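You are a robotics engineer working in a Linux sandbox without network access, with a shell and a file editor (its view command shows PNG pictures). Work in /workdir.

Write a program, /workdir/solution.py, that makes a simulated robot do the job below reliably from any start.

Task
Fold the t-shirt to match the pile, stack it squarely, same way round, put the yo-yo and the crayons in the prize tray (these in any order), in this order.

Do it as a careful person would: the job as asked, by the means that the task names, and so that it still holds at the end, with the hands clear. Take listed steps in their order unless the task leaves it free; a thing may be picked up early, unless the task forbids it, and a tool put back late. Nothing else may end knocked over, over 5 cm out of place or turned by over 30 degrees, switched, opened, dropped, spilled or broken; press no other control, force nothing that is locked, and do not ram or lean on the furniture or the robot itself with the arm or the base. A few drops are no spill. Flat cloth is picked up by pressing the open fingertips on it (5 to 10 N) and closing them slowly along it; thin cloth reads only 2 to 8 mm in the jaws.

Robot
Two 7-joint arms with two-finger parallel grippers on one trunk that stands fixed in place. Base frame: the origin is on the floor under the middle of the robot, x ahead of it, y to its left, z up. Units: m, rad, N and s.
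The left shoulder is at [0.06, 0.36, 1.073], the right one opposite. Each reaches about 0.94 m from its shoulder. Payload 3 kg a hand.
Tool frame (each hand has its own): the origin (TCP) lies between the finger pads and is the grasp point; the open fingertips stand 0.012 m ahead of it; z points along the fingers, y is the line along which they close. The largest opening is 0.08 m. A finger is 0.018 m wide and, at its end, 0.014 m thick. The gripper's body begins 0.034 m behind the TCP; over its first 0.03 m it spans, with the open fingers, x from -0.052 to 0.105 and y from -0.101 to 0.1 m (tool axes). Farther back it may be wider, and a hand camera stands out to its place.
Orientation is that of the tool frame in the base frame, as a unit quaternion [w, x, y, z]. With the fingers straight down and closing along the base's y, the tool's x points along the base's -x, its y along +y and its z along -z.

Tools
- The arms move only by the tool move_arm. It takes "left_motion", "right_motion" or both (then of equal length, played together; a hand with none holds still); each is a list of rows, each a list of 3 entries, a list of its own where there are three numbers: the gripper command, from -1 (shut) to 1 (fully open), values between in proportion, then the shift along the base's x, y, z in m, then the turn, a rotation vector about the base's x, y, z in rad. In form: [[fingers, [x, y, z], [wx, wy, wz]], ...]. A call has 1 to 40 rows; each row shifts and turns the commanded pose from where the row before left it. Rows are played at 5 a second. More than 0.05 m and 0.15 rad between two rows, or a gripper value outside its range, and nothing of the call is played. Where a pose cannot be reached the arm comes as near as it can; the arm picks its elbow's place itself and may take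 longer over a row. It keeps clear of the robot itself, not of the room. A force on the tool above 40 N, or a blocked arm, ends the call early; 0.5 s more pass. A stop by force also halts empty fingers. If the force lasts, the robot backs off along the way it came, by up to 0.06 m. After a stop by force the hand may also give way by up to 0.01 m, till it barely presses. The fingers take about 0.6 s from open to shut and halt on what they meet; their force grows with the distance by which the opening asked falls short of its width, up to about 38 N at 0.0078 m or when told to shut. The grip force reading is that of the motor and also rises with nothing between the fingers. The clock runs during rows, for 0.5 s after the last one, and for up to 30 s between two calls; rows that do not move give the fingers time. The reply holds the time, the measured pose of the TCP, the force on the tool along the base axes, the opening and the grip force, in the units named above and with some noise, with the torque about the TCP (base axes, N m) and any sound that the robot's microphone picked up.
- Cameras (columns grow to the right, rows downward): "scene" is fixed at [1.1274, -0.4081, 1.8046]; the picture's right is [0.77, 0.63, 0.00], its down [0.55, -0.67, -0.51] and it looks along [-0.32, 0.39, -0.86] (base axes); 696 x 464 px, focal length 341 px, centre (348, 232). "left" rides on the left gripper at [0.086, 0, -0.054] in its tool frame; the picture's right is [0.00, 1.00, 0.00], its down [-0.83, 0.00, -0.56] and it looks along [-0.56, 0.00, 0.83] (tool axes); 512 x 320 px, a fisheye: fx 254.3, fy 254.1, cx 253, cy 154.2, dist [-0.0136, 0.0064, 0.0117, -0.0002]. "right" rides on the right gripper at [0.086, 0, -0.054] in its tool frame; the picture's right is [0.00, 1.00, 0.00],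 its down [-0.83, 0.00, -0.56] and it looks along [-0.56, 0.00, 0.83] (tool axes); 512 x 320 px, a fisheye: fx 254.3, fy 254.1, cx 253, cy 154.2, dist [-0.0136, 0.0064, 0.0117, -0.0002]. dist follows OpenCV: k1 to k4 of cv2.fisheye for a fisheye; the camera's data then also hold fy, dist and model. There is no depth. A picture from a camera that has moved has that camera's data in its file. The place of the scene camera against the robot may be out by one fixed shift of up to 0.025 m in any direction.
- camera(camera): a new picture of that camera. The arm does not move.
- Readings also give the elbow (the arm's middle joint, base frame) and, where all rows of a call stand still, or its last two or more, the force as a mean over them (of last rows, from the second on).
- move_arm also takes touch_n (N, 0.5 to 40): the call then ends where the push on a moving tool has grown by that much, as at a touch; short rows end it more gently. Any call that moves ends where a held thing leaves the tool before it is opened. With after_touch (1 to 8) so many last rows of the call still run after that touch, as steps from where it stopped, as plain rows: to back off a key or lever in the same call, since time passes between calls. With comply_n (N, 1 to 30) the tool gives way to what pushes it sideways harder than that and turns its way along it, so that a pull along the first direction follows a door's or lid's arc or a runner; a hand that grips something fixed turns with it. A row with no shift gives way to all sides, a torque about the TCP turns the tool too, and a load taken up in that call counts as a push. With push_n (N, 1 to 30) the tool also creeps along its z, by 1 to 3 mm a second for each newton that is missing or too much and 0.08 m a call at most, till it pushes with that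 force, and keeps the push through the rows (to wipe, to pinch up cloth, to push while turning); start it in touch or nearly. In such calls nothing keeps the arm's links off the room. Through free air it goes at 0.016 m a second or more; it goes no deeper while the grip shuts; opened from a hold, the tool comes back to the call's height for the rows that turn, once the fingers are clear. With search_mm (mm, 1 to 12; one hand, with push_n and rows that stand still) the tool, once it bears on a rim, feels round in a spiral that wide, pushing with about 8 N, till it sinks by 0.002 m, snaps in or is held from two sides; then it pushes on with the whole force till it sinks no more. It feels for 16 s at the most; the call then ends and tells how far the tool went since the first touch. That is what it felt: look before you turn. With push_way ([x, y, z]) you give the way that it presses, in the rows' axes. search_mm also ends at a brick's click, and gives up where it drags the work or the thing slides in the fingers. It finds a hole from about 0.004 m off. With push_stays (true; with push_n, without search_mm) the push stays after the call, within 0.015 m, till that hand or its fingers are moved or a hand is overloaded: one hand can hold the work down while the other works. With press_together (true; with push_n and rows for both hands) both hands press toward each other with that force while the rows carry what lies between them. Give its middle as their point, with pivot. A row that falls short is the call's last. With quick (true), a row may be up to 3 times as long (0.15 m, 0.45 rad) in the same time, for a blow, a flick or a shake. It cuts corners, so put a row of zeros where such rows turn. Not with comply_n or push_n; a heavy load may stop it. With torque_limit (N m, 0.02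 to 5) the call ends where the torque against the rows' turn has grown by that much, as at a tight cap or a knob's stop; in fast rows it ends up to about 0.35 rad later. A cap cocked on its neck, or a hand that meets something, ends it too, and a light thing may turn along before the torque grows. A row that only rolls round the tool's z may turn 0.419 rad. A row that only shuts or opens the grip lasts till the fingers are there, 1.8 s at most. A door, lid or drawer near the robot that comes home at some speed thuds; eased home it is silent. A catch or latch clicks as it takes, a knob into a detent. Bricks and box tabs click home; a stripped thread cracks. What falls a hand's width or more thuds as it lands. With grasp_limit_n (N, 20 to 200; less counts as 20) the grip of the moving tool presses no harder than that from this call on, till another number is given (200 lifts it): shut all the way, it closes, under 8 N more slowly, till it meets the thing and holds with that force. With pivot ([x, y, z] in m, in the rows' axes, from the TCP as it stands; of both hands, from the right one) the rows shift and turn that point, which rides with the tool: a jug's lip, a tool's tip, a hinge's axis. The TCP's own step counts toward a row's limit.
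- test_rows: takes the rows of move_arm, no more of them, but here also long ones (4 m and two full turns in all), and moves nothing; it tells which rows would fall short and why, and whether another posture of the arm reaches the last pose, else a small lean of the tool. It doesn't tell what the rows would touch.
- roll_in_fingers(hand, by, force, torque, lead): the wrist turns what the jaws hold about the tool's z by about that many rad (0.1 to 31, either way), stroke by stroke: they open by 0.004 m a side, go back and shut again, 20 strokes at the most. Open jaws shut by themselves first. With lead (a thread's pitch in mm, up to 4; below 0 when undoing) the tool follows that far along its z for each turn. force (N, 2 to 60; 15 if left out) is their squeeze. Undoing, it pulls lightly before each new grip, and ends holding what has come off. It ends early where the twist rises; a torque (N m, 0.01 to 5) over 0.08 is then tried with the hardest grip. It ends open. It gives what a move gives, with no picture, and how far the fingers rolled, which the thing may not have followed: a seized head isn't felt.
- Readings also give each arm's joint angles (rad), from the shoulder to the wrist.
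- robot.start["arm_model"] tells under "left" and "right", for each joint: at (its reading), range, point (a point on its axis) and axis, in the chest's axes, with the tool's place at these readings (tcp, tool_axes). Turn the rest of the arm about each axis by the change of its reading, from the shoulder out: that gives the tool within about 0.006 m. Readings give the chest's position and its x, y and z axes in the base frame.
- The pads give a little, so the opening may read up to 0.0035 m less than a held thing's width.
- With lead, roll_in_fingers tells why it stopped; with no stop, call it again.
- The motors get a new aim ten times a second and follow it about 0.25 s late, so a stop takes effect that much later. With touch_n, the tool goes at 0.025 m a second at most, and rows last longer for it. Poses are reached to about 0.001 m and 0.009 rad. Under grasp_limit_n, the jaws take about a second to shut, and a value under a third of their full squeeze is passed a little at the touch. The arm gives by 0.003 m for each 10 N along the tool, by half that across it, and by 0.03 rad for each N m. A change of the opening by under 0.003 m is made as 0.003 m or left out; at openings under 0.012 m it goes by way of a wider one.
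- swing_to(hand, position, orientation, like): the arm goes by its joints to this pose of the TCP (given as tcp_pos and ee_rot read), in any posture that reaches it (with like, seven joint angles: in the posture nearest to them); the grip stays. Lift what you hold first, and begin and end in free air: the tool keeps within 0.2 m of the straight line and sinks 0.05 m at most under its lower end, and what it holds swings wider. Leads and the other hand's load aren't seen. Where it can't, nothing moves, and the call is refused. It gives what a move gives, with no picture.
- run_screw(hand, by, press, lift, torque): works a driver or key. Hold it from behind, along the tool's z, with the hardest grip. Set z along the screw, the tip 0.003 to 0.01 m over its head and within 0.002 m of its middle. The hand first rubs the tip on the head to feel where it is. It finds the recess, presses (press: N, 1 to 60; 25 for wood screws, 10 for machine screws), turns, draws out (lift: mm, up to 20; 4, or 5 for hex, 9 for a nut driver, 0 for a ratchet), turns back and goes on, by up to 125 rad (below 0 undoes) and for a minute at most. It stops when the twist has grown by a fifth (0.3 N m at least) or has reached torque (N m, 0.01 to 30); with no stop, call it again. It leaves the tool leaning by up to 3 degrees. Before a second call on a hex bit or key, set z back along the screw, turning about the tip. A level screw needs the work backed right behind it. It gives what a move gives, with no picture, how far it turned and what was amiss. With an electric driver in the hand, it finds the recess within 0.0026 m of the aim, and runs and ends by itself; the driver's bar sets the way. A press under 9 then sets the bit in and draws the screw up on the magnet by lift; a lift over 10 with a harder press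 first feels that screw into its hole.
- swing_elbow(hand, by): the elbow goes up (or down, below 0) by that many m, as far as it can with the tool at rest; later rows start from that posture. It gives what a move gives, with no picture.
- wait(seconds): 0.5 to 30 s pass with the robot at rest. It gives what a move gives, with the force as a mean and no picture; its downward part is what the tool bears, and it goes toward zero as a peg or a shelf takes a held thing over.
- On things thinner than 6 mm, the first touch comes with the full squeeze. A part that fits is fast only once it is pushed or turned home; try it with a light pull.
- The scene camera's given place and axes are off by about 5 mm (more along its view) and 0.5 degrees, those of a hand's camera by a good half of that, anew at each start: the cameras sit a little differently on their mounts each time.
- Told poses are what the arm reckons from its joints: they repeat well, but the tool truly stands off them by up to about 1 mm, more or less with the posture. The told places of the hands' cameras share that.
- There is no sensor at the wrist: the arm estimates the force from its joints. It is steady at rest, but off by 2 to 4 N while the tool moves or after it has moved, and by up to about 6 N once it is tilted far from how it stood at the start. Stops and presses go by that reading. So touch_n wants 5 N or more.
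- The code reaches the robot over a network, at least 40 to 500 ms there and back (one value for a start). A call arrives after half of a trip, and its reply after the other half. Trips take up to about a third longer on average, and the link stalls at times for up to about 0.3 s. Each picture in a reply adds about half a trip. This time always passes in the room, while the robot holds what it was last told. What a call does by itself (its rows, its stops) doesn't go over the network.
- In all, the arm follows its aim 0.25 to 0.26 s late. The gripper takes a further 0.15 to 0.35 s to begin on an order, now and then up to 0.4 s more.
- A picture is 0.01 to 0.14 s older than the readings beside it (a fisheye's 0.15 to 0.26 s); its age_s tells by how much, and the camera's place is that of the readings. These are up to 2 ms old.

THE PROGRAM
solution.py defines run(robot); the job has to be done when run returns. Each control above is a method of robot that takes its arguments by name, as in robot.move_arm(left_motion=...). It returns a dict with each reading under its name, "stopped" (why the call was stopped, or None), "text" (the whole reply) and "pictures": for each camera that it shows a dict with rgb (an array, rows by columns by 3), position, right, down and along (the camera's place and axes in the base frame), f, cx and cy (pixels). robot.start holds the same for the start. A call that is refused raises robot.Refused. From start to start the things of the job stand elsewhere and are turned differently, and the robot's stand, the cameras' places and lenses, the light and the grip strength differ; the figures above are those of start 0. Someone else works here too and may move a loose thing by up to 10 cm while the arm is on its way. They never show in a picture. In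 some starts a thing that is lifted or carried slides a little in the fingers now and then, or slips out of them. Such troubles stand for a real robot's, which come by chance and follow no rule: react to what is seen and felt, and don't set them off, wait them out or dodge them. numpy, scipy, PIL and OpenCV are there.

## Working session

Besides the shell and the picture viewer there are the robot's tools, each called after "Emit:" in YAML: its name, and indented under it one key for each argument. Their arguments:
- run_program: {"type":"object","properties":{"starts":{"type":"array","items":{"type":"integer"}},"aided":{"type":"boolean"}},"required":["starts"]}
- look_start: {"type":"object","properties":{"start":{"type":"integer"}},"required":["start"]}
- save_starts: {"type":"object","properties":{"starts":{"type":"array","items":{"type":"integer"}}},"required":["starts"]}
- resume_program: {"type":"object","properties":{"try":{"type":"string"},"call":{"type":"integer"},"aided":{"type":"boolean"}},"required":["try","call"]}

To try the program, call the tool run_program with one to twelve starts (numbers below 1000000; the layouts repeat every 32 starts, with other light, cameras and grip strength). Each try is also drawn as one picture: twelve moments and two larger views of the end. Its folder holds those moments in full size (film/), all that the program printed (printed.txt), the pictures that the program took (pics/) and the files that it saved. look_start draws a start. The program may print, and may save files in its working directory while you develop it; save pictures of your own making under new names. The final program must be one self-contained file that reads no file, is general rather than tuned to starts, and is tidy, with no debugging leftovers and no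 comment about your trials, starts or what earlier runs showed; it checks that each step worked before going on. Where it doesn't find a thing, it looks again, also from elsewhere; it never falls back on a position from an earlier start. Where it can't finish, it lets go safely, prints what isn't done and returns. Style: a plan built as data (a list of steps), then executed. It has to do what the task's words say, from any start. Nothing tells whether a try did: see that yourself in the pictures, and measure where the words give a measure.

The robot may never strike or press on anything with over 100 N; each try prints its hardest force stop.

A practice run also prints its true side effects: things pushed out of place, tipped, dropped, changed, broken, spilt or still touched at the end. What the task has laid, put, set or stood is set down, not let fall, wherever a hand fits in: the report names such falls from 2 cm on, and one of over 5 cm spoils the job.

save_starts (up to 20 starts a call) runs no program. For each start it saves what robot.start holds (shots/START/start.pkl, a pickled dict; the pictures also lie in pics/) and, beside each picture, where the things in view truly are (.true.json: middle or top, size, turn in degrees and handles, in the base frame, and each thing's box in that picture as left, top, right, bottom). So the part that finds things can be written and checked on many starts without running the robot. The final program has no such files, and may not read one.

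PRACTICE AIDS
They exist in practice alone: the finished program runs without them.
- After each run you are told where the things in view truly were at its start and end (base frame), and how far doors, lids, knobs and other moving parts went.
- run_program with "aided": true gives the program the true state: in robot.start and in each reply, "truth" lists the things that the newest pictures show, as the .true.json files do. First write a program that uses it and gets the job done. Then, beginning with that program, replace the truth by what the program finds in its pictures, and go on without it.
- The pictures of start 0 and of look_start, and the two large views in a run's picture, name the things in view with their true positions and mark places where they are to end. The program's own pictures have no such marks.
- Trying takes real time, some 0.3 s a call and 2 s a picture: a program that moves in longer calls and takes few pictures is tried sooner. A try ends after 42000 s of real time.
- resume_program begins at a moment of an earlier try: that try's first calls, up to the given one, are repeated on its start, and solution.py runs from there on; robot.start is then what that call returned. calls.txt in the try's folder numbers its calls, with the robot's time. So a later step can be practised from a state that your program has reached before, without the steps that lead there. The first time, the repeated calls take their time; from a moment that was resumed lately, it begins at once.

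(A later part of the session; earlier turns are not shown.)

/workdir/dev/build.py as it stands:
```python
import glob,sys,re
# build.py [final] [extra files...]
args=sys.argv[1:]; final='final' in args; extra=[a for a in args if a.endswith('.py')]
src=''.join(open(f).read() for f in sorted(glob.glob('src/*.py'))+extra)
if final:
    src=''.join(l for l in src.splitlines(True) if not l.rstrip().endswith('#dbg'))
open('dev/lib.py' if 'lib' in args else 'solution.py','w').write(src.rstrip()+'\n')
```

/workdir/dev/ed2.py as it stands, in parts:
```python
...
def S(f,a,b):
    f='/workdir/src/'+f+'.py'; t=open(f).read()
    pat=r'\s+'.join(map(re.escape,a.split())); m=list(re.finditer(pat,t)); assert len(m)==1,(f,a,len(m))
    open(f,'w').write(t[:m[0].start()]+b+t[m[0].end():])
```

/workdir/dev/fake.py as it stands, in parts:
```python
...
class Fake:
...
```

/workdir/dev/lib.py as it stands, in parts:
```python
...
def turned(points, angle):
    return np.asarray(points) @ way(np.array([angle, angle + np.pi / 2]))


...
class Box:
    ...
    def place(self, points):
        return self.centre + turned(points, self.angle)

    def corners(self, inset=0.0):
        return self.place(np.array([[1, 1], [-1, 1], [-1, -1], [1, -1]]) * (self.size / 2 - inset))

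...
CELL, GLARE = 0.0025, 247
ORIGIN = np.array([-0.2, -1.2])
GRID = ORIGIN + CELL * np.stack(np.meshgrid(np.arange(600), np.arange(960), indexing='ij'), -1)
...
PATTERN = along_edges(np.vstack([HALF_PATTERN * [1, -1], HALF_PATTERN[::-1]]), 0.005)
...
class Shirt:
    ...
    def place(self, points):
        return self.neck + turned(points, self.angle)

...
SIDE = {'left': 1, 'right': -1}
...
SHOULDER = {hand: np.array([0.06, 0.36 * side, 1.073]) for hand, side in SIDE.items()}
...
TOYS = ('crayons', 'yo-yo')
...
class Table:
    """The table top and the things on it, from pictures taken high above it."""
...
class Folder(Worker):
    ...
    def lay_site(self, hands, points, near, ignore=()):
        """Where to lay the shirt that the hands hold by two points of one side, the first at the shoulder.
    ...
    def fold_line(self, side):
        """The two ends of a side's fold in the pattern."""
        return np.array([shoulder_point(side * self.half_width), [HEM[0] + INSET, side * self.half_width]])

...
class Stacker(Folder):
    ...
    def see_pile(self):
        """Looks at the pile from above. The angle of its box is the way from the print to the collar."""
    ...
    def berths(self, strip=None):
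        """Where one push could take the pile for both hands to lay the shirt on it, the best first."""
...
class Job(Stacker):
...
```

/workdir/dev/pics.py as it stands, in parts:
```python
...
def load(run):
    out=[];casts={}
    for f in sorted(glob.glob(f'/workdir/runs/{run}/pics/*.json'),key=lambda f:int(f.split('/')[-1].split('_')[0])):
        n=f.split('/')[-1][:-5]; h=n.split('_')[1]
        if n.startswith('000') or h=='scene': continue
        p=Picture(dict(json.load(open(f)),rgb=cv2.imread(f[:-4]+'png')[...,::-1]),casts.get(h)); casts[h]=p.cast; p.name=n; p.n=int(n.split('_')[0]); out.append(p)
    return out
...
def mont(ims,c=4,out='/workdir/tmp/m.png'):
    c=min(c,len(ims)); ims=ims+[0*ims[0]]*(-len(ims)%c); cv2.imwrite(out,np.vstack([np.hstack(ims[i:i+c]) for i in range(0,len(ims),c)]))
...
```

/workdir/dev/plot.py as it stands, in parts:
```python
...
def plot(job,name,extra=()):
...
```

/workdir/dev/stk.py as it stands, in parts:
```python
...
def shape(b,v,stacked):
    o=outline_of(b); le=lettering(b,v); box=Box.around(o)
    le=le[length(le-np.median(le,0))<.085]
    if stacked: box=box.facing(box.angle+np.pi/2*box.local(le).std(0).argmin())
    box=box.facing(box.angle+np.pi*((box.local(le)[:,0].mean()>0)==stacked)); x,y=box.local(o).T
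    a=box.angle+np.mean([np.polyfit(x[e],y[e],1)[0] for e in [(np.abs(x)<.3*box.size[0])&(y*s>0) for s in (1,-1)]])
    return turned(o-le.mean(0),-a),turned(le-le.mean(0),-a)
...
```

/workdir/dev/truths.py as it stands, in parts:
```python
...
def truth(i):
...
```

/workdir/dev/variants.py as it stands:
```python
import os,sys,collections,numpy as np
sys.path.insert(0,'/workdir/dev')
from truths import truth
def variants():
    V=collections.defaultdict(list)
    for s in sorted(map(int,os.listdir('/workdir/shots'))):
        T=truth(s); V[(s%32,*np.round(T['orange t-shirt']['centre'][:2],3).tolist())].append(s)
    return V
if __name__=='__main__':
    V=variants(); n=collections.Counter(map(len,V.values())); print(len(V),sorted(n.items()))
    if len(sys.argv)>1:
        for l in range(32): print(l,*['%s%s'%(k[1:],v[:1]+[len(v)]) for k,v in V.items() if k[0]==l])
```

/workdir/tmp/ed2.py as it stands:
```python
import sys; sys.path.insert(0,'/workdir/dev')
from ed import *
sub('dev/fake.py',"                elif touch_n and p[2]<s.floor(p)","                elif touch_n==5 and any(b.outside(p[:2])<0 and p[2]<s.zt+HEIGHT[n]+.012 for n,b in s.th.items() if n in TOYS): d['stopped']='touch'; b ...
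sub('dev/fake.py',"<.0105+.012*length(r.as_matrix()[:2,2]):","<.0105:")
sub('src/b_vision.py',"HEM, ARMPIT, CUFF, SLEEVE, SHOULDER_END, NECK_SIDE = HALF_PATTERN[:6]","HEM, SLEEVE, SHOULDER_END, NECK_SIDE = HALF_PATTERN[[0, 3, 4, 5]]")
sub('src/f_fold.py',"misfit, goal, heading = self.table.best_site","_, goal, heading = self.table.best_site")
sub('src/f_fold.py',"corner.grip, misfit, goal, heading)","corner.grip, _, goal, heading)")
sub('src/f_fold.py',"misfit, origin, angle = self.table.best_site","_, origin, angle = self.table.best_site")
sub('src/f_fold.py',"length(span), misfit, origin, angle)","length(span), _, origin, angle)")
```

```bash
cd /workdir && cat dev/truths.py && cat dev/fake.py | head -120
```

```text
import json,pickle,sys,numpy as np
def truth(i):
    T={}
    for c in ('scene','left','right'):
        for t in json.load(open(f'shots/{i}/pics/000_{c}.true.json'))['things']:
            n=t['name']
            if n.startswith('folded'):
                if n in T and T[n]['centre'][2]>t['centre'][2]: continue
            T[n]=t
    return T
if __name__=='__main__':
  for i in map(int,sys.argv[1:]):
    T=truth(i)
    s=T['orange t-shirt']; c=np.array(s['centre']); n=np.array(s['neck'])-c
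    def f(k):
        if k not in T: return '-'
        t=T[k]; p=t.get('centre',t.get('top'))
        return '(%.2f %.2f %d)'%(p[0],p[1],t['yaw'])
    oc=np.array(s['own_corners'])-c
    print(i,i%32,'shirt',c,int(np.degrees(np.arctan2(n[1],n[0]))),np.round(np.linalg.norm(oc,axis=1),2),'yo',f('yo-yo'),'cr',f('crayons'),'tray',f('tray'),'pile',f('folded orange t-shirt'),json.load(open(f'shots/{i}/pics/000_scene.json'))['position'])
"""kinematic stand-in with painted pictures and a geometric cloth, to catch coding errors and check planning on all stands"""
import numpy as np,pickle,cv2
from scipy.spatial.transform import Rotation as R
import lib
from lib import *
from truths import truth
COL={'table':(130,175,135),'cloth':(205,115,45),'yo-yo':(200,35,35),'crayons':(30,90,190),'tray':(110,50,170),'white':(225,225,225)}
MAT=np.stack(np.meshgrid(np.arange(-.47,.01,.003),np.arange(-.27,.27,.003)),-1).reshape(-1,2)
MAT=MAT[[cv2.pointPolygonTest(np.float32(PATTERN),p.tolist(),False)>0 for p in MAT]]
PRINT=(np.abs(MAT-PRINT_MIDDLE)<[.035,.06]).all(1)
class Fake:
    class Refused(Exception): pass
    def __init__(s,start):
        s.start=pickle.load(open(f'/workdir/shots/{start}/start.pkl','rb')); s.d=dict(s.start); T=truth(start); rng=np.random.default_rng(start)
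        P=lambda k:np.array(T[k].get('centre',T[k].get('top'))[:2]); A=lambda k:np.radians(T[k]['yaw']); F='folded orange t-shirt'; L='pizza box leaflet'; H='orange t-shirt'
        s.zt=T['yo-yo']['foot_top_z'][0]
        pairs=[(P(H),(-.135,.36)),(P('tray'),(.15,-.3))]+([(P(F),(-.16,-.33))] if F in T else [])+([(P(L),(.255,.33))]*3 if L in T else [])
        a,b=(np.array(x) for x in zip(*pairs)); ang=np.angle(((a-a.mean(0))@[1,1j]*np.conj((b-b.mean(0))@[1,1j])).sum())
        s.table=Box(a.mean(0)-turned(b.mean(0),ang),np.array([.7,1.2]),ang)
        s.th={'yo-yo':Box(P('yo-yo'),np.array([.054,.054]),0),'crayons':Box(P('crayons'),np.array([.092,.04]),A('crayons')),'tray':Box(P('tray'),np.array([.17,.12]),A('tray')),
              'pile':Box(P(F),np.array([.232,.208]),A(F)+np.pi/2) if F in T else Box(s.table.place([-.16,rng.uniform(-.38,-.28)]),np.array([.232,.208]),ang+rng.uniform(-.25,.25))}
        s.leaf=Box(s.table.place([.255,.33]),np.array([.193,.42]),ang)
        while min(s.leaf.outside(s.th[k].corners()).min() for k in TOYS)<.03: s.leaf.centre=s.leaf.centre+.005*way(ang)
        tip=np.array(T[H]['own_corners'][3][:2]); s.xy=P(H)+turned(MAT-[-.2,0],0)*.25; k=length(MAT-SLEEVE)<.15
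        s.xy[k]=tip+turned(MAT[k]-SLEEVE,bearing(tip-P(H))-1.45)*.7
        s.state='heap'; s.up=False; s.held={}; s.toy={}; s.top=0; s.events=[]; s.rel={}; s.side=1
    def floor(s,p): return s.zt+.041*(s.th['pile'].outside(p[:2])<0)
    def wait(s,seconds): return s.d
    def move_arm(s,touch_n=None,grasp_limit_n=None,push_n=None,push_way=None,**kw):
        d=s.d=dict(s.d,stopped=None,text=''); assert len({len(v) for v in kw.values()})==1
        for k,rows in kw.items():
            h=k[:-7]; p=np.array(d[h+'_tcp_pos']); r=R.from_quat(np.roll(d[h+'_ee_rot'],-1)); assert 1<=len(rows)<=40
            for g,dp,dr in rows[:6] if touch_n==5 and len(kw)==2 else rows:
                assert np.linalg.norm(dp)<=0.05 and np.linalg.norm(dr)<=0.15,(dp,dr)
                p=p+dp; r=R.from_rotvec(dr)*r
                if h in s.held: s.top=max(s.top,p[2]-s.zt)
                for n in TOYS:
                    if push_n and length(s.th[n].centre-p[:2])<.04: s.th[n].centre=s.th[n].centre+dp[:2]
                if touch_n==10 and abs(g+.125)<.01 and -.018<s.th['tray'].outside(p[:2])<0: s.th['tray'].centre=s.th['tray'].centre+dp[:2]
                if touch_n==18:
                    b=s.th['pile']
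                    if b.outside((p-dp)[:2])<.0105:
                        t=r.as_matrix()[:2,1]; slip=(.9 if length(r.as_matrix()[:2,2])>.35 else .3)*((p[:2]+turned(b.centre-(p-dp)[:2],dr[2])-b.centre)@t)*t
                        f=lambda q:p[:2]+turned(q-(p-dp)[:2],dr[2])-slip
                        if b.outside(s.xy.mean(0))<0: s.xy=f(s.xy)
                        b.centre=f(b.centre); b.angle+=dr[2]
                elif touch_n==5 and any(b.outside(p[:2])<0 and p[2]<s.zt+HEIGHT[n]+.012 for n,b in s.th.items() if n in TOYS): d['stopped']='touch'; break
                elif touch_n and p[2]<s.floor(p)+0.012: p[2]=s.floor(p)+0.012; d['stopped']='touch'; break
            yaw=bearing(r.as_matrix()[:,1]); w=(g+1)*.04
            if g==-1 and h not in s.held and h not in s.toy and grasp_limit_n:
                n=[n for n in TOYS if length(s.th[n].centre-p[:2])<.028]
                if n: s.toy[h]=(n[0],s.th[n[0]].angle-yaw,turned(s.th[n[0]].centre-p[:2],-yaw)*[0,1])
                elif length(s.xy-p[:2]).min()<.01: s.held[h]=(p[:2],yaw)
                else: s.events.append('miss')
            if h in s.toy:
                n,a,o=s.toy[h]; s.th[n].centre=p[:2]+turned(o,yaw); s.th[n].angle=a+yaw; w=max(w,s.th[n].size[1])
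                if g>-1: del s.toy[h]; s.events.append('%s%s%.0f'%(n[0],h[0],1e3*(p[2]-s.zt)))
            if h in s.held:
                w=max(w,.006 if s.state=='strip' else .003)
                if s.state=='heap' and s.top>.4 and p[2]<s.zt+.06:
                    u=unit(np.array(rows[len(rows)//2][1][:2])); m=turned(MAT-SLEEVE,-bearing(SLEEVE-HEM*[1,-1])); m[:,1]=np.clip(m[:,1],-.08,.08)
                    s.xy=p[:2]+turned(m*[.97,1]+[.02,0],bearing(u)); s.state='cone'; s.held[h]=(p[:2],yaw)
                if g>-1: s.rel[h]=(*s.held.pop(h),p[:2],yaw)
            d[h+'_tcp_pos']=p.tolist(); d[h+'_ee_rot']=np.roll(r.as_quat(),1).tolist(); d[h+'_gripper_width']=w
        if s.rel and not s.held: s.released(list(s.rel.values())); s.rel={}; s.top=0
        d['clock']+=0.7+0.2*len(rows)
        return d
    def released(s,G):
        a=np.array([g[0] for g in G]); b=np.array([g[2] for g in G])
        if len(G)==1:
            if s.state=='bundle' and s.top>.2:
                u=unit(s.xy.mean(0)-a[0]); n=turned(u,np.pi/2); s.xy-=2*np.outer((s.xy-a[0])@n,n); s.up=True; s.state='turned'
            s.xy=b[0]+turned(s.xy-a[0],G[0][3]-G[0][1]); s.events.append('one')
        elif s.top<.2 and s.state!='turned':
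            n=turned(unit(a[1]-a[0]),np.pi/2); n*=np.sign((s.xy.mean(0)-a[0])@n); e=np.minimum((s.xy-a[0])@n,0); s.xy-=2*np.outer(e,n); s.state={'flat':'side','side':'strip'}.get(s.state,s.state); s.events.append(s.state)
        else:
            src=s.xy
            if s.state in('cone','diag','flat'):
                a=np.array([MAT[(length(s.xy-q)+(0 if s.state=='cone' else s.under)).argmin()] for q in a]); src=MAT
            m=turned(src-a[0],-bearing(a[1]-a[0])); s.under=m[:,1]*np.sign(m[PRINT,1].mean())<-.01; ang=bearing(b[1]-b[0])
            m[:,1]=(np.abs(m[:,1])-.015)*np.sign(turned(s.last-b[0],-ang)[1]); s.xy=b[0]+turned(m,ang)
            s.state={'cone':'diag','diag':'flat','strip':'turned'}.get(s.state,s.state); s.up=True; s.events.append(s.state)
        bad=[n for n,b in [*s.th.items(),('leaf',s.leaf)] if b.outside(s.xy).min()<-.008 and not(n=='pile' and s.state=='turned')]+['edge']*int(s.table.outside(s.xy).max()>.03)
        if bad: s.events[-1]+='!'+'+'.join(bad)
    def test_rows(s,**kw):
        for rows in kw.values():
            assert len(rows)<=40 and sum(np.linalg.norm(r[1]) for r in rows)<4 and sum(np.linalg.norm(r[2]) for r in rows)<12.5
        assert len({len(v) for v in kw.values()})==1
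        T=[np.array(s.d[k[:-7]+'_tcp_pos'])+np.cumsum([r[1] for r in rows],0) for k,rows in kw.items()]; s.last=np.mean([t[-5,:2] for t in T],0)
        return {'text':'every row is in reach'}
    def camera(s,camera):
        shot=dict(s.start['pictures'][camera])
        if camera=='scene': return {'pictures':{'scene':shot}}
        M=R.from_quat(np.roll(s.d[camera+'_ee_rot'],-1)).as_matrix()
        shot.update(position=s.d[camera+'_tcp_pos']+M@CAMERA_PLACE,right=M[:,1],down=M@unit([-.83,0,-.56]),along=M@unit([-.56,0,.83]))
        pic=Picture(shot); im=np.full((320,512,3),150,np.uint8); px=lambda p:np.int32(np.rint(np.stack(pic.pixels(p),-1)))
        def poly(c,z,k): cv2.fillPoly(im,[px(at_height(along_edges(c,.01),s.zt+z))],COL[k])
        poly(s.table.corners(),0,'table'); poly(s.leaf.corners(),0,'white')
        for n,b in reversed(s.th.items()):
            for z in np.linspace(0,HEIGHT.get(n,.041),4): poly(b.centre+.027*way(np.arange(16)*np.pi/8) if n=='yo-yo' else b.corners(),z,'cloth' if n=='pile' else n)
        b=s.th['pile']; poly(Box(b.place([-.035,0]),np.array([.07,.12]),b.angle).corners(),.041,'white')
        pts=np.c_[s.table.place(np.clip(s.table.local(s.xy),-s.table.size/2-.005,s.table.size/2+.005)),s.zt+.004+.049*(b.outside(s.xy)<0)]
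        for k,sel in (('cloth',slice(None)),('white',PRINT&s.up)):
            m=np.zeros((320,512),np.uint8); q=px(pts[sel]); q=q[(q>=0).all(1)&(q<[512,320]).all(1)]; m[q[:,1],q[:,0]]=1
            im[cv2.morphologyEx(m,cv2.MORPH_CLOSE,np.ones((5,5)))>0]=COL[k]
        im[255:,110:145]=im[255:,360:395]=225
        return {'pictures':{camera:dict(shot,rgb=im)}}
```

```bash
cd /workdir && python3 - <<'E'
import cv2,numpy as np
ims=[cv2.imread('/workdir/shots/%d/pics/000_scene.png'%s) for s in (5,69,208,97)]
for i,s in zip(ims,(5,69,208,97)): cv2.putText(i,str(s),(5,40),0,1.2,(0,255,255),2)
cv2.imwrite('/workdir/tmp/m.png',np.vstack([np.hstack(ims[:2]),np.hstack(ims[2:])]))
E
```

```text
(no output)
```

View /workdir/tmp/m.png

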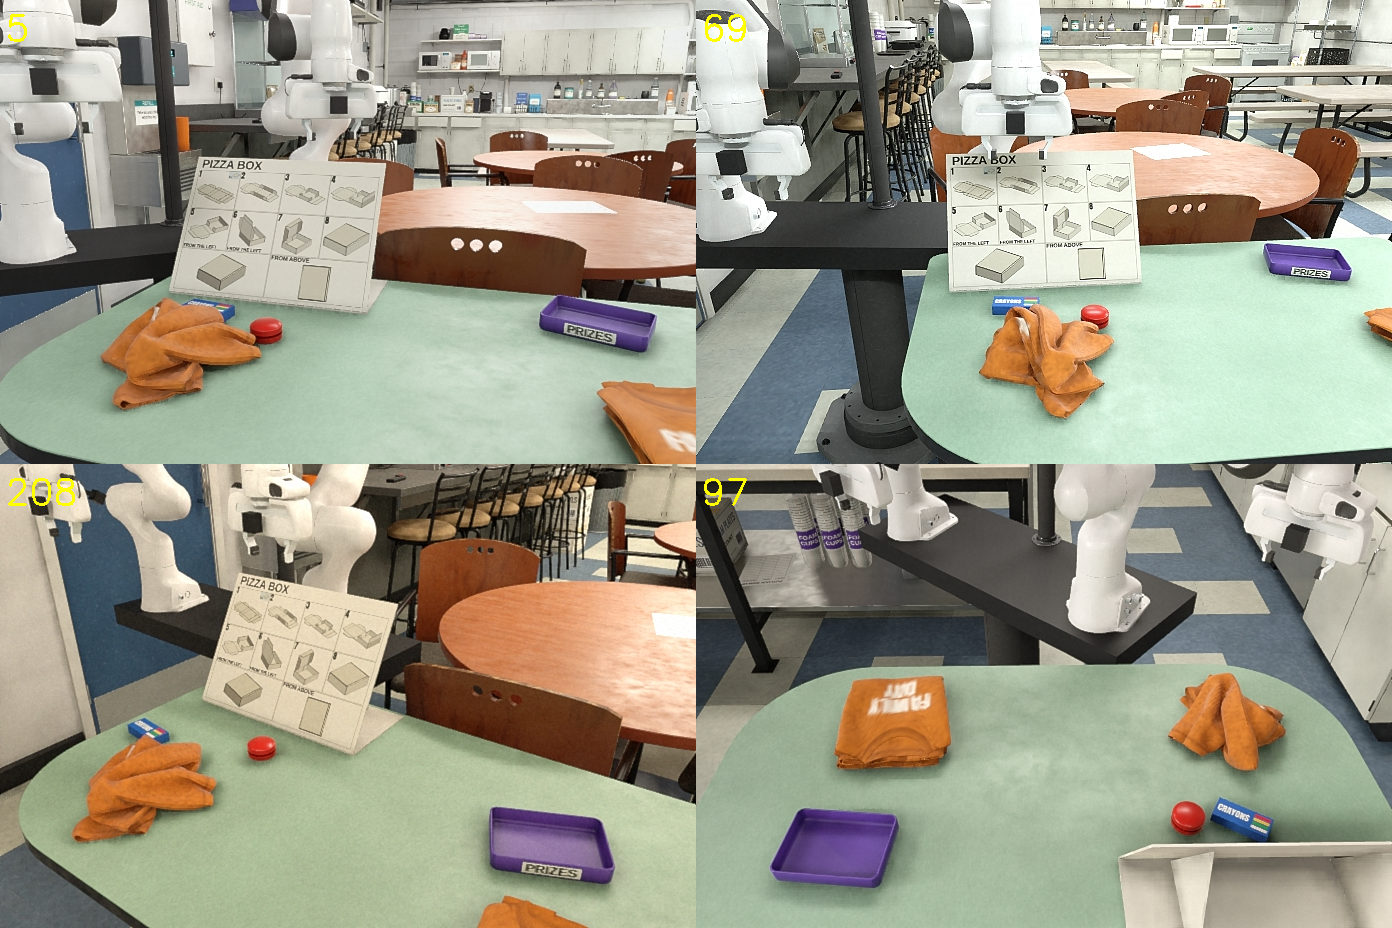

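```bash
cd /workdir && python3 dev/truths.py 5 69 208 97 225 416 418 400 226; python3 - <<'E'
import cv2,numpy as np
ims=[cv2.imread('/workdir/tmp/f_start%d/plot.png'%s) for s in (97,225)]
cv2.imwrite('/workdir/tmp/m.png',np.hstack(ims))
E
sed -n 1,60p src/b_vision.py
```

```text
5 5 shirt [ 0.754 -0.092  0.759] -85 [0.06 0.05 0.04 0.15] yo (0.74 0.05 29) cr (0.59 -0.02 44) tray (0.92 0.59 32) pile - [1.5603, -0.1682, 1.1314]
69 5 shirt [0.642 0.524 0.774] -41 [0.06 0.04 0.04 0.15] yo (0.53 0.61 74) cr (0.48 0.46 89) tray (0.28 1.13 77) pile - [1.4146, 0.537, 1.2968]
208 16 shirt [0.71  0.516 0.76 ] -42 [0.06 0.05 0.04 0.15] yo (0.50 0.58 -26) cr (0.59 0.34 87) tray (0.42 1.11 118) pile - [1.1568, 1.322, 1.3475]
97 1 shirt [0.198 0.791 0.764] 172 [0.06 0.05 0.04 0.15] yo (0.45 0.84 39) cr (0.39 0.91 100) tray (0.87 0.45 -54) pile (0.62 0.29 -41) [1.0572, 1.0327, 1.5377]
225 1 shirt [0.197 0.791 0.766] 171 [0.06 0.04 0.04 0.15] yo (0.45 0.84 39) cr (0.39 0.91 100) tray (0.87 0.45 -54) pile (0.62 0.29 -41) [1.201, 0.1093, 1.3913]
416 0 shirt [ 0.423 -0.251  0.761] 127 [0.06 0.05 0.04 0.15] yo (0.65 -0.28 -23) cr (0.65 -0.12 99) tray (0.67 -0.83 -122) pile - [0.9643, -1.0926, 1.527]
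418 2 shirt [ 0.46  -0.161  0.765] 134 [0.06 0.04 0.04 0.15] yo (0.67 -0.22 78) cr (0.65 -0.08 54) tray (0.65 -0.85 -76) pile - [1.2132, -0.5819, 1.6255]
400 16 shirt [ 0.427 -0.283  0.765] 138 [0.06 0.04 0.04 0.15] yo (0.64 -0.35 154) cr (0.54 -0.11 -93) tray (0.72 -0.88 -62) pile - [0.9532, -1.1282, 1.5948]
226 2 shirt [ 0.504 -0.216  0.766] 134 [0.06 0.05 0.04 0.15] yo (0.72 -0.28 78) cr (0.70 -0.13 54) tray (0.70 -0.91 -76) pile - [1.2342, -0.8987, 1.55]
# ---------------------------------------------------------------- maps of the table, seen from above

CELL, GLARE = 0.0025, 247
ORIGIN = np.array([-0.2, -1.2])
GRID = ORIGIN + CELL * np.stack(np.meshgrid(np.arange(600), np.arange(960), indexing='ij'), -1)


def sample(field, points):
    cells = np.clip(np.rint((np.asarray(points)[..., :2] - ORIGIN) / CELL), 0, np.array(field.shape) - 1).astype(int)
    return field[cells[..., 0], cells[..., 1]]


def depth(mask):
    """The distance to the mask's edge: above 0 inside, below 0 outside."""
    inner, outer = (cv2.distanceTransform(np.uint8(m), cv2.DIST_L2, 5) for m in (mask, ~mask))
    return CELL * np.clip(inner - outer, -1000, 1000)


def opened(mask, radius):
    return depth(depth(mask) > radius) >= -radius


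def blobs(mask, least_area):
    """The mask's connected parts, largest first."""
    labels, _ = ndimage.label(mask)
    areas = np.bincount(labels.ravel())[1:] * CELL ** 2
    return [labels == i + 1 for i in np.argsort(-areas) if areas[i] >= least_area]


def hull(mask):
    corners = cv2.convexHull(cv2.findNonZero(np.uint8(mask)))
    return cv2.fillConvexPoly(np.zeros(mask.shape, np.uint8), corners, 1) > 0


def outline_of(mask):
    """Points 5 mm apart round a blob, counter-clockwise."""
    contours, _ = cv2.findContours(np.uint8(mask), cv2.RETR_EXTERNAL, cv2.CHAIN_APPROX_NONE)
    points = ORIGIN + CELL * max(contours, key=len)[:, 0, ::-1]
    points = ndimage.gaussian_filter1d(points, 1.0, axis=0, mode='wrap')
    run = np.r_[0, np.cumsum(length(np.diff(points, axis=0)))]
    return np.stack([np.interp(np.arange(0, run[-1], 0.005), run, column) for column in points.T], -1)


class Picture:
    """A hand camera's picture, taken with open jaws, as two tints: how green and how warm each pixel is.

    The camera's colour cast is read off the white fingers, unless it is known already. Glare washes tints out."""

    def __init__(self, shot, cast=None):
        self.rgb = shot['rgb']  #dbg
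        self.camera = {key: np.asarray(value, float) for key, value in shot.items()
                       if key in ('position', 'right', 'down', 'along', 'f', 'fy', 'cx', 'cy', 'dist')}
        self.position = self.camera['position']
        red, green, blue = cv2.split(np.log(cv2.GaussianBlur(np.float32(shot['rgb']), (0, 0), 0.8) + 4))
        tints = np.dstack([green - (red + blue) / 2, red - blue])
        rows, columns = np.indices(red.shape)
        across, down = np.abs(columns - shot['cx']) / shot['f'], (rows - shot['cy']) / shot['f']
        fingers = (np.abs(across - 0.49) < 0.04) & (np.abs(down - 0.45) < 0.03)
        gripper = (down > 0.48) | ((down > 0.15) & (across > 0.28) & (across < 0.45 + down))
        vignette = np.hypot(across, down) > 1.0
```

View /workdir/tmp/m.png

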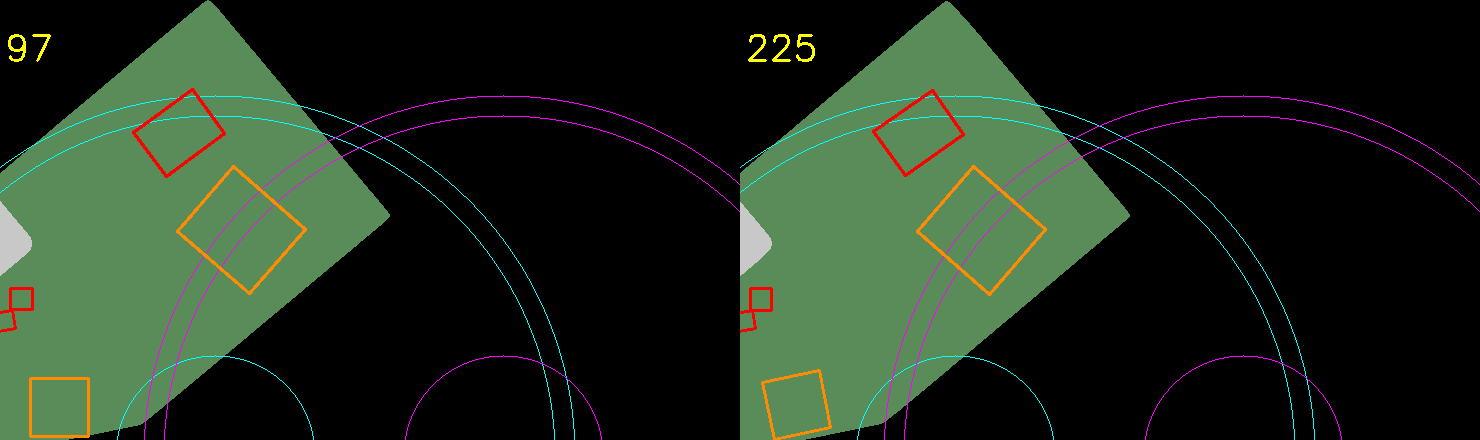

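```bash
cd /workdir && cat dev/pics.py dev/t_survey.py; ls -d runs/*_start400 runs/*_start272 runs/*_start226; cat runs/*_start400/printed.txt runs/*_start272/printed.txt | cut -c1-200; ls runs/*_start400/pics | head -40 | tr '\n' ' '; python3 - <<'E'
import sys; sys.path.insert(0,'dev')
from variants import variants
for k,v in variants().items():
    if set(v)&{400,416,418,226,72,40,16,2}: print(k,v)
E
```

```text
"""pics.py run z [first last] : the run's hand pictures from above -> tmp/m.png"""
import sys,glob,json
sys.path.insert(0,'/workdir/dev')
from lib import *
def load(run):
    out=[];casts={}
    for f in sorted(glob.glob(f'/workdir/runs/{run}/pics/*.json'),key=lambda f:int(f.split('/')[-1].split('_')[0])):
        n=f.split('/')[-1][:-5]; h=n.split('_')[1]
        if n.startswith('000') or h=='scene': continue
        p=Picture(dict(json.load(open(f)),rgb=cv2.imread(f[:-4]+'png')[...,::-1]),casts.get(h)); casts[h]=p.cast; p.name=n; p.n=int(n.split('_')[0]); out.append(p)
    return out
def target(p,z):
    c=p.camera; d=unit(c['along']*np.cos(.226)-c['down']*np.sin(.226)); return (p.position+d*(z-p.position[2])/d[2])[:2]
def top(p,z,c=None,half=(.28,.36),px=500):
    c=target(p,z) if c is None else c
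    g=np.stack(np.meshgrid(*[np.linspace(h,-h,int(2*h*px)) for h in half],indexing='ij'),-1)+c
    im=cv2.remap(np.ascontiguousarray(p.rgb[...,::-1]),*p.pixels(at_height(g,z)),cv2.INTER_CUBIC); cv2.putText(im,p.name,(2,12),0,.45,(0,255,255)); return im
def mont(ims,c=4,out='/workdir/tmp/m.png'):
    c=min(c,len(ims)); ims=ims+[0*ims[0]]*(-len(ims)%c); cv2.imwrite(out,np.vstack([np.hstack(ims[i:i+c]) for i in range(0,len(ims),c)]))
if __name__=='__main__':
    z=float(sys.argv[2]); a,b=map(int,sys.argv[3:5]) if len(sys.argv)>3 else (0,9999)
    mont([top(p,z) for p in load(sys.argv[1]) if a<=p.n<=b])
"""t_survey.py gainL gainR run... : old and new Table from a run's survey pictures"""
import sys,glob,json; sys.path.insert(0,'/workdir/dev')
import lib,lib_old,cv2,numpy as np
from pics import mont
from multiprocessing import Pool
G=dict(zip(('left','right'),map(float,sys.argv[1:3])))
def one(d):
    out=d[5:8]+'/'+d[14:]; ims=[]
    for L in (lib_old,lib):
        P=[];casts={}
        for f in [f for f in sorted(glob.glob(d+'/pics/*_[lr]*.json')) if '/000_' not in f][:4]:
            h=f.split('_')[-1][:-5]; p=L.Picture(dict(json.load(open(f)),rgb=np.clip(cv2.imread(f[:-4]+'png')[...,::-1]*G[h],0,254)),casts.get(h)); casts[h]=p.cast; P.append(p)
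        try:
            z=L.height_where_views_agree(P[:2],'table',np.arange(.55,.95,.005),L.GRID[::4,::4]); t0=L.Table(P[:2],z); t=L.Table(P,z)
            out+=' | z%.3f %s %s fix%.3f n%d'%(z,t0.extent.size.round(2),t.extent.size.round(2),t.fixtures.sum()*L.CELL**2,len(t.things))
            im=np.uint8(np.dstack([t.top*120,t.top*120,t.fixtures*255]))
        except L.Trouble as e: out+=' | '+str(e); im=np.zeros((600,960,3),np.uint8)
        ims.append(im[::-4,::-4])
    return out,ims
if __name__=='__main__':
    cv2.setNumThreads(1)
    with Pool(2) as p: R=p.map(one,sys.argv[3:])
    for r in R: print(r[0])
    mont([i for r in R for i in r[1]],6)
runs/033_start226
runs/045_start272
runs/047_start400
Trouble: a move ended early (stopped in row 4 (right hand): the held thing left the tool; the commanded pose is now the measured one)
Trouble: there is no room for the pile where both hands reach
Trouble: there is no room for the pile where both hands reach
Trouble: there is no room for the pile where both hands reach
Not done: slide the pile to where both hands reach it; fold the shirt in half onto the pile; see that it lies neatly; bring the tray within reach; put the crayons in the tray; put the yo-yo in the tra
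Trouble: the yo-yo is not between the fingers
Trouble: a move ended early (out of reach)
Trouble: the shirt does not lie flat
Trouble: there is no room for the pile where both hands reach
Trouble: there is no room for the pile where both hands reach
Trouble: there is no room for the pile where both hands reach
Not done: slide the pile to where both hands reach it; fold the shirt in half onto the pile; see that it lies neatly; bring the tray within reach; put the crayons in the tray; put the yo-yo in the tra
000_left.json 000_left.png 000_right.json 000_right.png 000_scene.json 000_scene.png 002_left.json 002_left.png 003_right.json 003_right.png 006_right.json 006_right.png 010_right.json 010_right.png 024_right.json 024_right.png 027_right.json 027_right.png 031_right.json 031_right.png 042_right.json 042_right.png 046_right.json 046_right.png 056_right.json 056_right.png 058_right.json 058_right.png 060_right.json 060_right.png 064_right.json 064_right.png 075_right.json 075_right.png 088_left.json 088_left.png 102_right.json 102_right.png 115_right.json 115_right.png (2, 0.472, -0.061) [2, 322, 354]
(16, 0.412, -0.084) [16, 48, 304, 336, 368, 1072]
(8, 0.549, -0.145) [40]
(8, 0.5, -0.196) [72, 360, 1000, 1032, 1096]
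(2, 0.504, -0.216) [226, 1026]
(16, 0.427, -0.283) [400, 1008, 1040, 1104]
(0, 0.423, -0.251) [416]
(2, 0.46, -0.161) [418]
```

```bash
cd /workdir && sed -n 60,227p src/b_vision.py
```

```text
        vignette = np.hypot(across, down) > 1.0
        self.cast = np.median(tints[fingers], 0) if cast is None else cast
        self.tints = np.float32(np.dstack([tints - self.cast, ~gripper & ~vignette, green > np.log(GLARE)]))
        self.tints[red > np.log(GLARE), 1] *= 1.5

    def pixels(self, points):
        c = self.camera
        x, y, z = ((points - self.position) @ c[axis] for axis in ('right', 'down', 'along'))
        off_axis = np.hypot(x, y) + 1e-9
        angle = np.minimum(np.arctan2(off_axis, z), 1.5)
        scale = angle * np.polyval(np.r_[c['dist'][::-1], 1], angle ** 2) / off_axis
        return np.float32(c['cx'] + c['f'] * scale * x), np.float32(c['cy'] + c['fy'] * scale * y)

    def from_above(self, z, grid=GRID):
        """What the picture shows at each place of the grid, taking all of it to lie at height z."""
        pixels = self.pixels(at_height(grid, z))
        green, warm, clear, glare = cv2.split(cv2.remap(self.tints, *pixels, cv2.INTER_LINEAR))
        kinds = {'table': (green > 0.06) & (np.abs(warm) < 0.35),
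                 'cloth': (warm > 0.65) & (green > -0.17),
                 'yo-yo': (warm > 0.6) & (green < -0.28),
                 'crayons': (warm < -0.4) & (green > -0.17),
                 'tray': (warm < 0.1) & (green < -0.17)}
        kinds.update(seen=True, legible=(glare == 0) | kinds['table'])
        return {kind: mask & (clear > 0.99) for kind, mask in kinds.items()}


def height_where_views_agree(pictures, kind, heights, grid):
    """The height of a flat thing: that at which two pictures put it in the same place."""
    def mismatch(z):
        a, b = (picture.from_above(z, grid) for picture in pictures)
        both = a['legible'] & b['legible']
        return (((a[kind] ^ b[kind]) & both).sum() + 1) / (((a[kind] | b[kind]) & both).sum() + 1)
    return min(heights, key=mismatch)


def lettering(blob, view):
    """The places of the white print inside a blob of cloth."""
    places = GRID[(depth(blob) > 0.008) & view['seen'] & ~view['cloth'] & ~view['table'] & ~view['yo-yo']]
    return places[length(places - np.median(places, 0)) < 0.09] if len(places) else places


# ---------------------------------------------------------------- the shirt's pattern
# Its axes: x runs from the hem toward the collar, with the neck at 0; y is the distance from the middle line.

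HALF_PATTERN = np.array([[-0.468, 0.170], [-0.193, 0.172], [-0.202, 0.212], [-0.118, 0.264],
                         [-0.044, 0.148], [-0.009, 0.066], [0.005, 0.058], [-0.008, 0.015]])
HEM, SLEEVE, SHOULDER_END, NECK_SIDE = HALF_PATTERN[[0, 3, 4, 5]]
PRINT_MIDDLE, PRINT_AREA = np.array([-0.16, 0.0]), 0.008
WAIST, DIAGONAL = (HEM[0] + NECK_SIDE[0]) / 2, length(SLEEVE - HEM * [1, -1])
PATTERN = along_edges(np.vstack([HALF_PATTERN * [1, -1], HALF_PATTERN[::-1]]), 0.005)
PATTERN_EDGES = edge_directions(PATTERN)
EDGE_WEIGHT = 0.015


@dataclass
class Corner:
    """A corner of an outline. Its sharpness runs from 0 (none) over 0.7 (square) to 1."""
    index: int
    place: np.ndarray
    pointing: np.ndarray
    sharpness: float

    @property
    def grip(self):
        return self.place - self.pointing * np.interp(self.sharpness, (0.75, 0.95), (0.02, 0.035))


def corners_of(outline, trusted):
    pointing = (unit(outline - np.roll(outline, 7, 0)) + unit(outline - np.roll(outline, -7, 0))) / 2
    sharpness = (pointing * turned(edge_directions(outline, 7), -np.pi / 2)).sum(1)
    peaks = (sharpness == ndimage.maximum_filter1d(sharpness, 9, mode='wrap')) & (sharpness > 0.1) & trusted
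    return [Corner(i, outline[i], unit(pointing[i]), sharpness[i]) for i in np.flatnonzero(peaks)]


class Shirt:
    """The shirt as it lies: its outline, and the flat pattern laid over it where the two agree best."""

    def __init__(self, blob, view, hidden):
        self.blob, self.middle = blob, GRID[blob].mean(0)
        self.outline = outline_of(blob)
        self.true_edge = sample(depth(hidden), self.outline) < -0.008
        self.points, self.edges = self.outline[self.true_edge], edge_directions(self.outline)[self.true_edge]
        self.tree = cKDTree(np.hstack([self.points, EDGE_WEIGHT * self.edges]))
        self.corners, self.letters = corners_of(self.outline, self.true_edge), lettering(blob, view)
        self.face_up = len(self.letters) * CELL ** 2 > 0.1 * PRINT_AREA
        self.adopt(*max((self.refined(*guess) for guess in self.guesses()), key=lambda fit: self.merit(*fit)))
        self.recognised = self.merit(self.neck, self.angle) > (0.4 if self.print_shows() else 0.55)

    def adopt(self, neck, angle):
        self.neck, self.angle = neck, angle
        from_hidden_edge = cKDTree(self.outline[~self.true_edge]).query(self.place(PATTERN))[0]
        self.gaps = np.minimum(self.matches(neck, angle)[0], from_hidden_edge)

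    def align(self, angle):
        """Lays the pattern's middle line through the print, at that angle. Returns the outline in its axes."""
        middle = self.letters.mean(0) if self.face_up else self.middle
        outline = turned(self.outline - middle, -angle)
        neck = np.array([outline[:, 0].max() - PATTERN[:, 0].max(), 0])
        self.adopt(middle + turned(neck, angle), angle)
        return outline - neck

    def guesses(self):
        """Each pair of parallel bits of outline and pattern votes for a place of the neck."""
        found = []
        for angle in np.radians(np.arange(0, 360, 5)):
            seen, own = np.nonzero(self.edges @ turned(PATTERN_EDGES, angle).T > 0.98)
            necks = self.points[seen] - turned(PATTERN, angle)[own] - self.middle
            votes = ndimage.gaussian_filter(np.histogram2d(*necks.T, 100, [[-0.5, 0.5]] * 2)[0], 1.0)
            best = np.array(np.unravel_index(votes.argmax(), votes.shape))
            found.append((votes.max(), self.middle + best * 0.01 - 0.495, angle))
        return [guess[1:] for guess in sorted(found, key=lambda guess: -guess[0])[:24]]

    def matches(self, neck, angle):
        return self.tree.query(np.hstack([neck + turned(PATTERN, angle), EDGE_WEIGHT * turned(PATTERN_EDGES, angle)]))

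    def refined(self, neck, angle):
        for tolerance in (0.025, 0.02, 0.015, 0.015, 0.012, 0.012):
            gaps, nearest = self.matches(neck, angle)
            arms, normals = turned(PATTERN, angle), turned(PATTERN_EDGES, angle + np.pi / 2)
            weights = np.exp(-(gaps / tolerance) ** 2 / 2)
            errors = ((self.points[nearest] - neck - arms) * normals).sum(1)
            slopes = np.c_[normals, (turned(arms, np.pi / 2) * normals).sum(1)]
            step = np.linalg.solve(slopes.T * weights @ slopes + np.diag([1, 1, 0.05]), slopes.T @ (weights * errors))
            neck, angle = neck + step[:2], angle + step[2]
        return neck, wrap(angle)

    def merit(self, neck, angle):
        """The length of outline that agrees, less what speaks against this fit."""
        agreed = np.exp(-(self.matches(neck, angle)[0] / 0.009) ** 2 / 2).sum()
        polygon = np.float32(PATTERN[::3])
        astray = sum(cv2.pointPolygonTest(polygon, p.tolist(), True) < -0.025
                     for p in turned(self.points - neck, -angle))
        misprint = length(neck + turned(PRINT_MIDDLE, angle) - self.letters.mean(0)) if self.face_up else 0
        return 0.005 * (agreed - 0.5 * astray) - 3 * max(0, misprint - 0.04)

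    def place(self, points):
        return self.neck + turned(points, self.angle)

    def inside(self, place, margin=0.012):
        """The nearest place that lies at least that far within the cloth."""
        places = GRID[depth(self.blob) >= margin]
        return place if length(places - place).min() < CELL else places[length(places - place).argmin()]

    def flatness(self, point, reach=0.06):
        """The share of the pattern's edge round that point which the outline shows."""
        return np.mean(self.gaps[length(PATTERN - point) < reach] < 0.02)

    def print_shows(self):
        """Whether the chest is up, with no sleeve lying on it."""
        aside = turned(self.letters - self.neck, -self.angle)[:, 1]
        return min((aside > 0).sum(), (aside < 0).sum()) * CELL ** 2 > 0.3 * PRINT_AREA

    def corner_at(self, point, within):
        """The outline's corner that best stands for that corner of the pattern, if there is one."""
        near = [c for c in self.corners if c.sharpness > 0.4 and length(c.place - self.place(point)) < within]
        return min(near, key=lambda c: length(c.place - self.place(point)) - 0.05 * c.sharpness, default=None)

    def spot(self, point):
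        """Where a point of the pattern lies, going by the outline next to it."""
        near, neck = length(PATTERN - point) < 0.07, self.neck
        for _ in range(4):
            gaps, nearest = self.matches(neck, self.angle)
            normals, weights = turned(PATTERN_EDGES, self.angle + np.pi / 2), near * np.exp(-(gaps / 0.025) ** 2)
            errors = ((self.points[nearest] - neck - turned(PATTERN, self.angle)) * normals).sum(1)
            neck = neck + np.linalg.solve(normals.T * weights @ normals + 3 * np.eye(2), normals.T @ (weights * errors))
        return neck + turned(point, self.angle)
```

```bash
cd /workdir && cat > dev/real.py <<'E'
"""the planner's state rebuilt from a final-form run's pictures"""
import sys,re,pickle; sys.path.insert(0,'/workdir/dev')
import lib
from lib import *
from pics import load,top,mont
from truths import truth
from fake import Fake
lib.draw=lambda *a,**k:None
def state(run,st,strip=False):
    P=load(run); r=Fake(st); job=Job(r); z=truth(st)['yo-yo']['foot_top_z'][0]
    job.table=Table(P[:4],z); job.table.pile_height=.041; it=iter(P[4:]); job.look=lambda *a,**k:next(it)
    job.home=job.see_pile(); job.half_width=job.home.size[1]/2-.0055; job.P=P
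    return job
def plan_picture(job,name,extra=()):
    t=job.table; im=np.zeros(GRID.shape[:2]+(3,),np.uint8); im[t.top]=(90,140,90); im[t.fixtures]=(200,200,200)
    px=lambda p: np.int32(np.rint((np.asarray(p)-ORIGIN)/CELL))[...,::-1]
    for h in SIDE:
        for r in (.25,.78,.85,.89): cv2.circle(im,px(SHOULDER[h][:2]).tolist(),int(r/CELL),(255,255,0) if h=='left' else (255,0,255),1)
    for n,b in t.things.items(): cv2.polylines(im,[px(b.corners())],True,(0,140,255) if n in('pile','shirt') else (0,0,255),2)
    for b in (job.berth,job.home,*extra):
        if b is None: continue
        cv2.polylines(im,[px(b.corners() if isinstance(b,Box) else b)],True,(255,255,255),1)
        if isinstance(b,Box): cv2.line(im,px(b.centre).tolist(),px(b.place([.1,0])).tolist(),(255,255,255),1)
    im=im[80:480,0:620][::-1,::-1].copy(); cv2.putText(im,name,(5,40),0,1.,(0,255,255),2); return im
if __name__=='__main__':
    ims=[]
    for run,st in (('052_start416',416),('052_start418',418),('047_start400',400),('045_start272',400)):
        job=state(run,st); job.berth=next(job.berths(),None)
        m,neck,a=job.lay_site(('right','left'),job.fold_line(-1),job.home.centre,TOYS); b=job.berth; job.berth=None
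        m2=job.lay_site(('right','left'),job.fold_line(-1),job.home.centre,TOYS); job.berth=b
        print(run,job.home,job.berth,m,neck,a,m2)
        ims.append(plan_picture(job,run,[neck+turned(PATTERN,a)]))
    mont(ims,2)
E
OMP_NUM_THREADS=1 python3 dev/real.py
```

```text
pile Box(centre=array([ 0.406, -0.893]), size=array([0.231, 0.208]), angle=np.float64(-0.13906534527592118))
052_start416 Box(centre=array([ 0.406, -0.893]), size=array([0.231, 0.208]), angle=np.float64(-0.13906534527592118)) Box(centre=array([ 0.426, -0.433]), size=array([0.231, 0.208]), angle=np.float64(0.3109346547240788)) 0.8248275320964379 [ 0.505 -0.435] 4.728012709323775 (np.float64(0.4154190101131263), array([ 0.475, -0.51 ]), np.float64(4.728012709323775))
pile Box(centre=array([ 0.342, -0.856]), size=array([0.23 , 0.208]), angle=np.float64(0.0))
052_start418 Box(centre=array([ 0.342, -0.856]), size=array([0.23 , 0.208]), angle=np.float64(0.0)) Box(centre=array([ 0.422, -0.376]), size=array([0.23 , 0.208]), angle=np.float64(0.0)) 0.9163700982796484 [ 0.505 -0.405] 4.603649316757609 (np.float64(0.42144825372596106), array([ 0.46 , -0.495]), np.float64(4.603649316757609))
pile Box(centre=array([ 0.467, -0.995]), size=array([0.235, 0.208]), angle=np.float64(0.16770080180467328))
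047_start400 Box(centre=array([ 0.467, -0.995]), size=array([0.235, 0.208]), angle=np.float64(0.16770080180467328)) None 0.5179509435568979 [ 0.46  -0.555] 4.641930952565009 (np.float64(0.5179509435568979), array([ 0.46 , -0.555]), np.float64(4.641930952565009))
pile Box(centre=array([ 0.473, -0.996]), size=array([0.232, 0.204]), angle=np.float64(0.1790395763303354))
045_start272 Box(centre=array([ 0.473, -0.996]), size=array([0.232, 0.204]), angle=np.float64(0.1790395763303354)) None 0.6142062989865572 [ 0.46 -0.57] 4.636576891897622 (np.float64(0.6142062989865572), array([ 0.46, -0.57]), np.float64(4.636576891897622))
```

View /workdir/tmp/m.png

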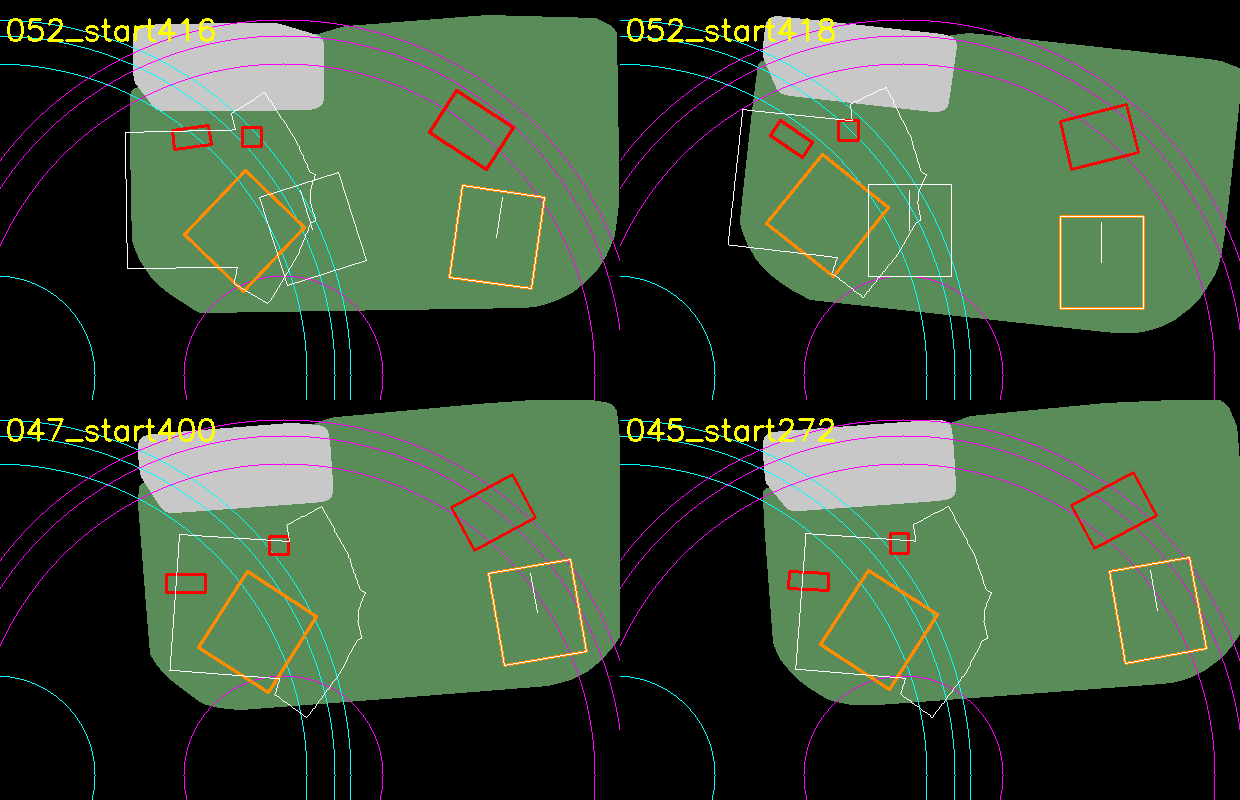

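```bash
cd /workdir && cat dev/ed2.py && python3 - <<'E'
import sys; sys.path.insert(0,'dev')
from ed2 import S
S('g_stack','product(range(-25, 26), repeat=2)','product(range(-31, 32), repeat=2)')
S('f_fold','0.5 * along + 10 * np.maximum(along - 0.17, 0)','0.5 * along + np.maximum(along - 0.17, 0)')
E
python3 dev/build.py lib >/dev/null; cp old/solution_final_040.py solution.py; OMP_NUM_THREADS=1 python3 dev/real.py | grep -v ^pile
```

```text
import sys,re; sys.path.insert(0,'/workdir/dev')
def S(f,a,b):
    f='/workdir/src/'+f+'.py'; t=open(f).read()
    pat=r'\s+'.join(map(re.escape,a.split())); m=list(re.finditer(pat,t)); assert len(m)==1,(f,a,len(m))
    open(f,'w').write(t[:m[0].start()]+b+t[m[0].end():])
052_start416 Box(centre=array([ 0.406, -0.893]), size=array([0.231, 0.208]), angle=np.float64(-0.13906534527592118)) Box(centre=array([ 0.426, -0.373]), size=array([0.231, 0.208]), angle=np.float64(0.010934654724078813)) 0.6470513327323455 [ 0.475 -0.495] 4.728012709323775 (np.float64(0.4154190101131263), array([ 0.475, -0.51 ]), np.float64(4.728012709323775))
052_start418 Box(centre=array([ 0.342, -0.856]), size=array([0.23 , 0.208]), angle=np.float64(0.0)) Box(centre=array([ 0.422, -0.376]), size=array([0.23 , 0.208]), angle=np.float64(0.0)) 0.6523743298015964 [ 0.475 -0.45 ] 4.603649316757609 (np.float64(0.42144825372596106), array([ 0.46 , -0.495]), np.float64(4.603649316757609))
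047_start400 Box(centre=array([ 0.467, -0.995]), size=array([0.235, 0.208]), angle=np.float64(0.16770080180467328)) None 0.5179509435568979 [ 0.46  -0.555] 4.641930952565009 (np.float64(0.5179509435568979), array([ 0.46 , -0.555]), np.float64(4.641930952565009))
045_start272 Box(centre=array([ 0.473, -0.996]), size=array([0.232, 0.204]), angle=np.float64(0.1790395763303354)) None 0.6142062989865572 [ 0.46 -0.57] 4.636576891897622 (np.float64(0.6142062989865572), array([ 0.46, -0.57]), np.float64(4.636576891897622))
```

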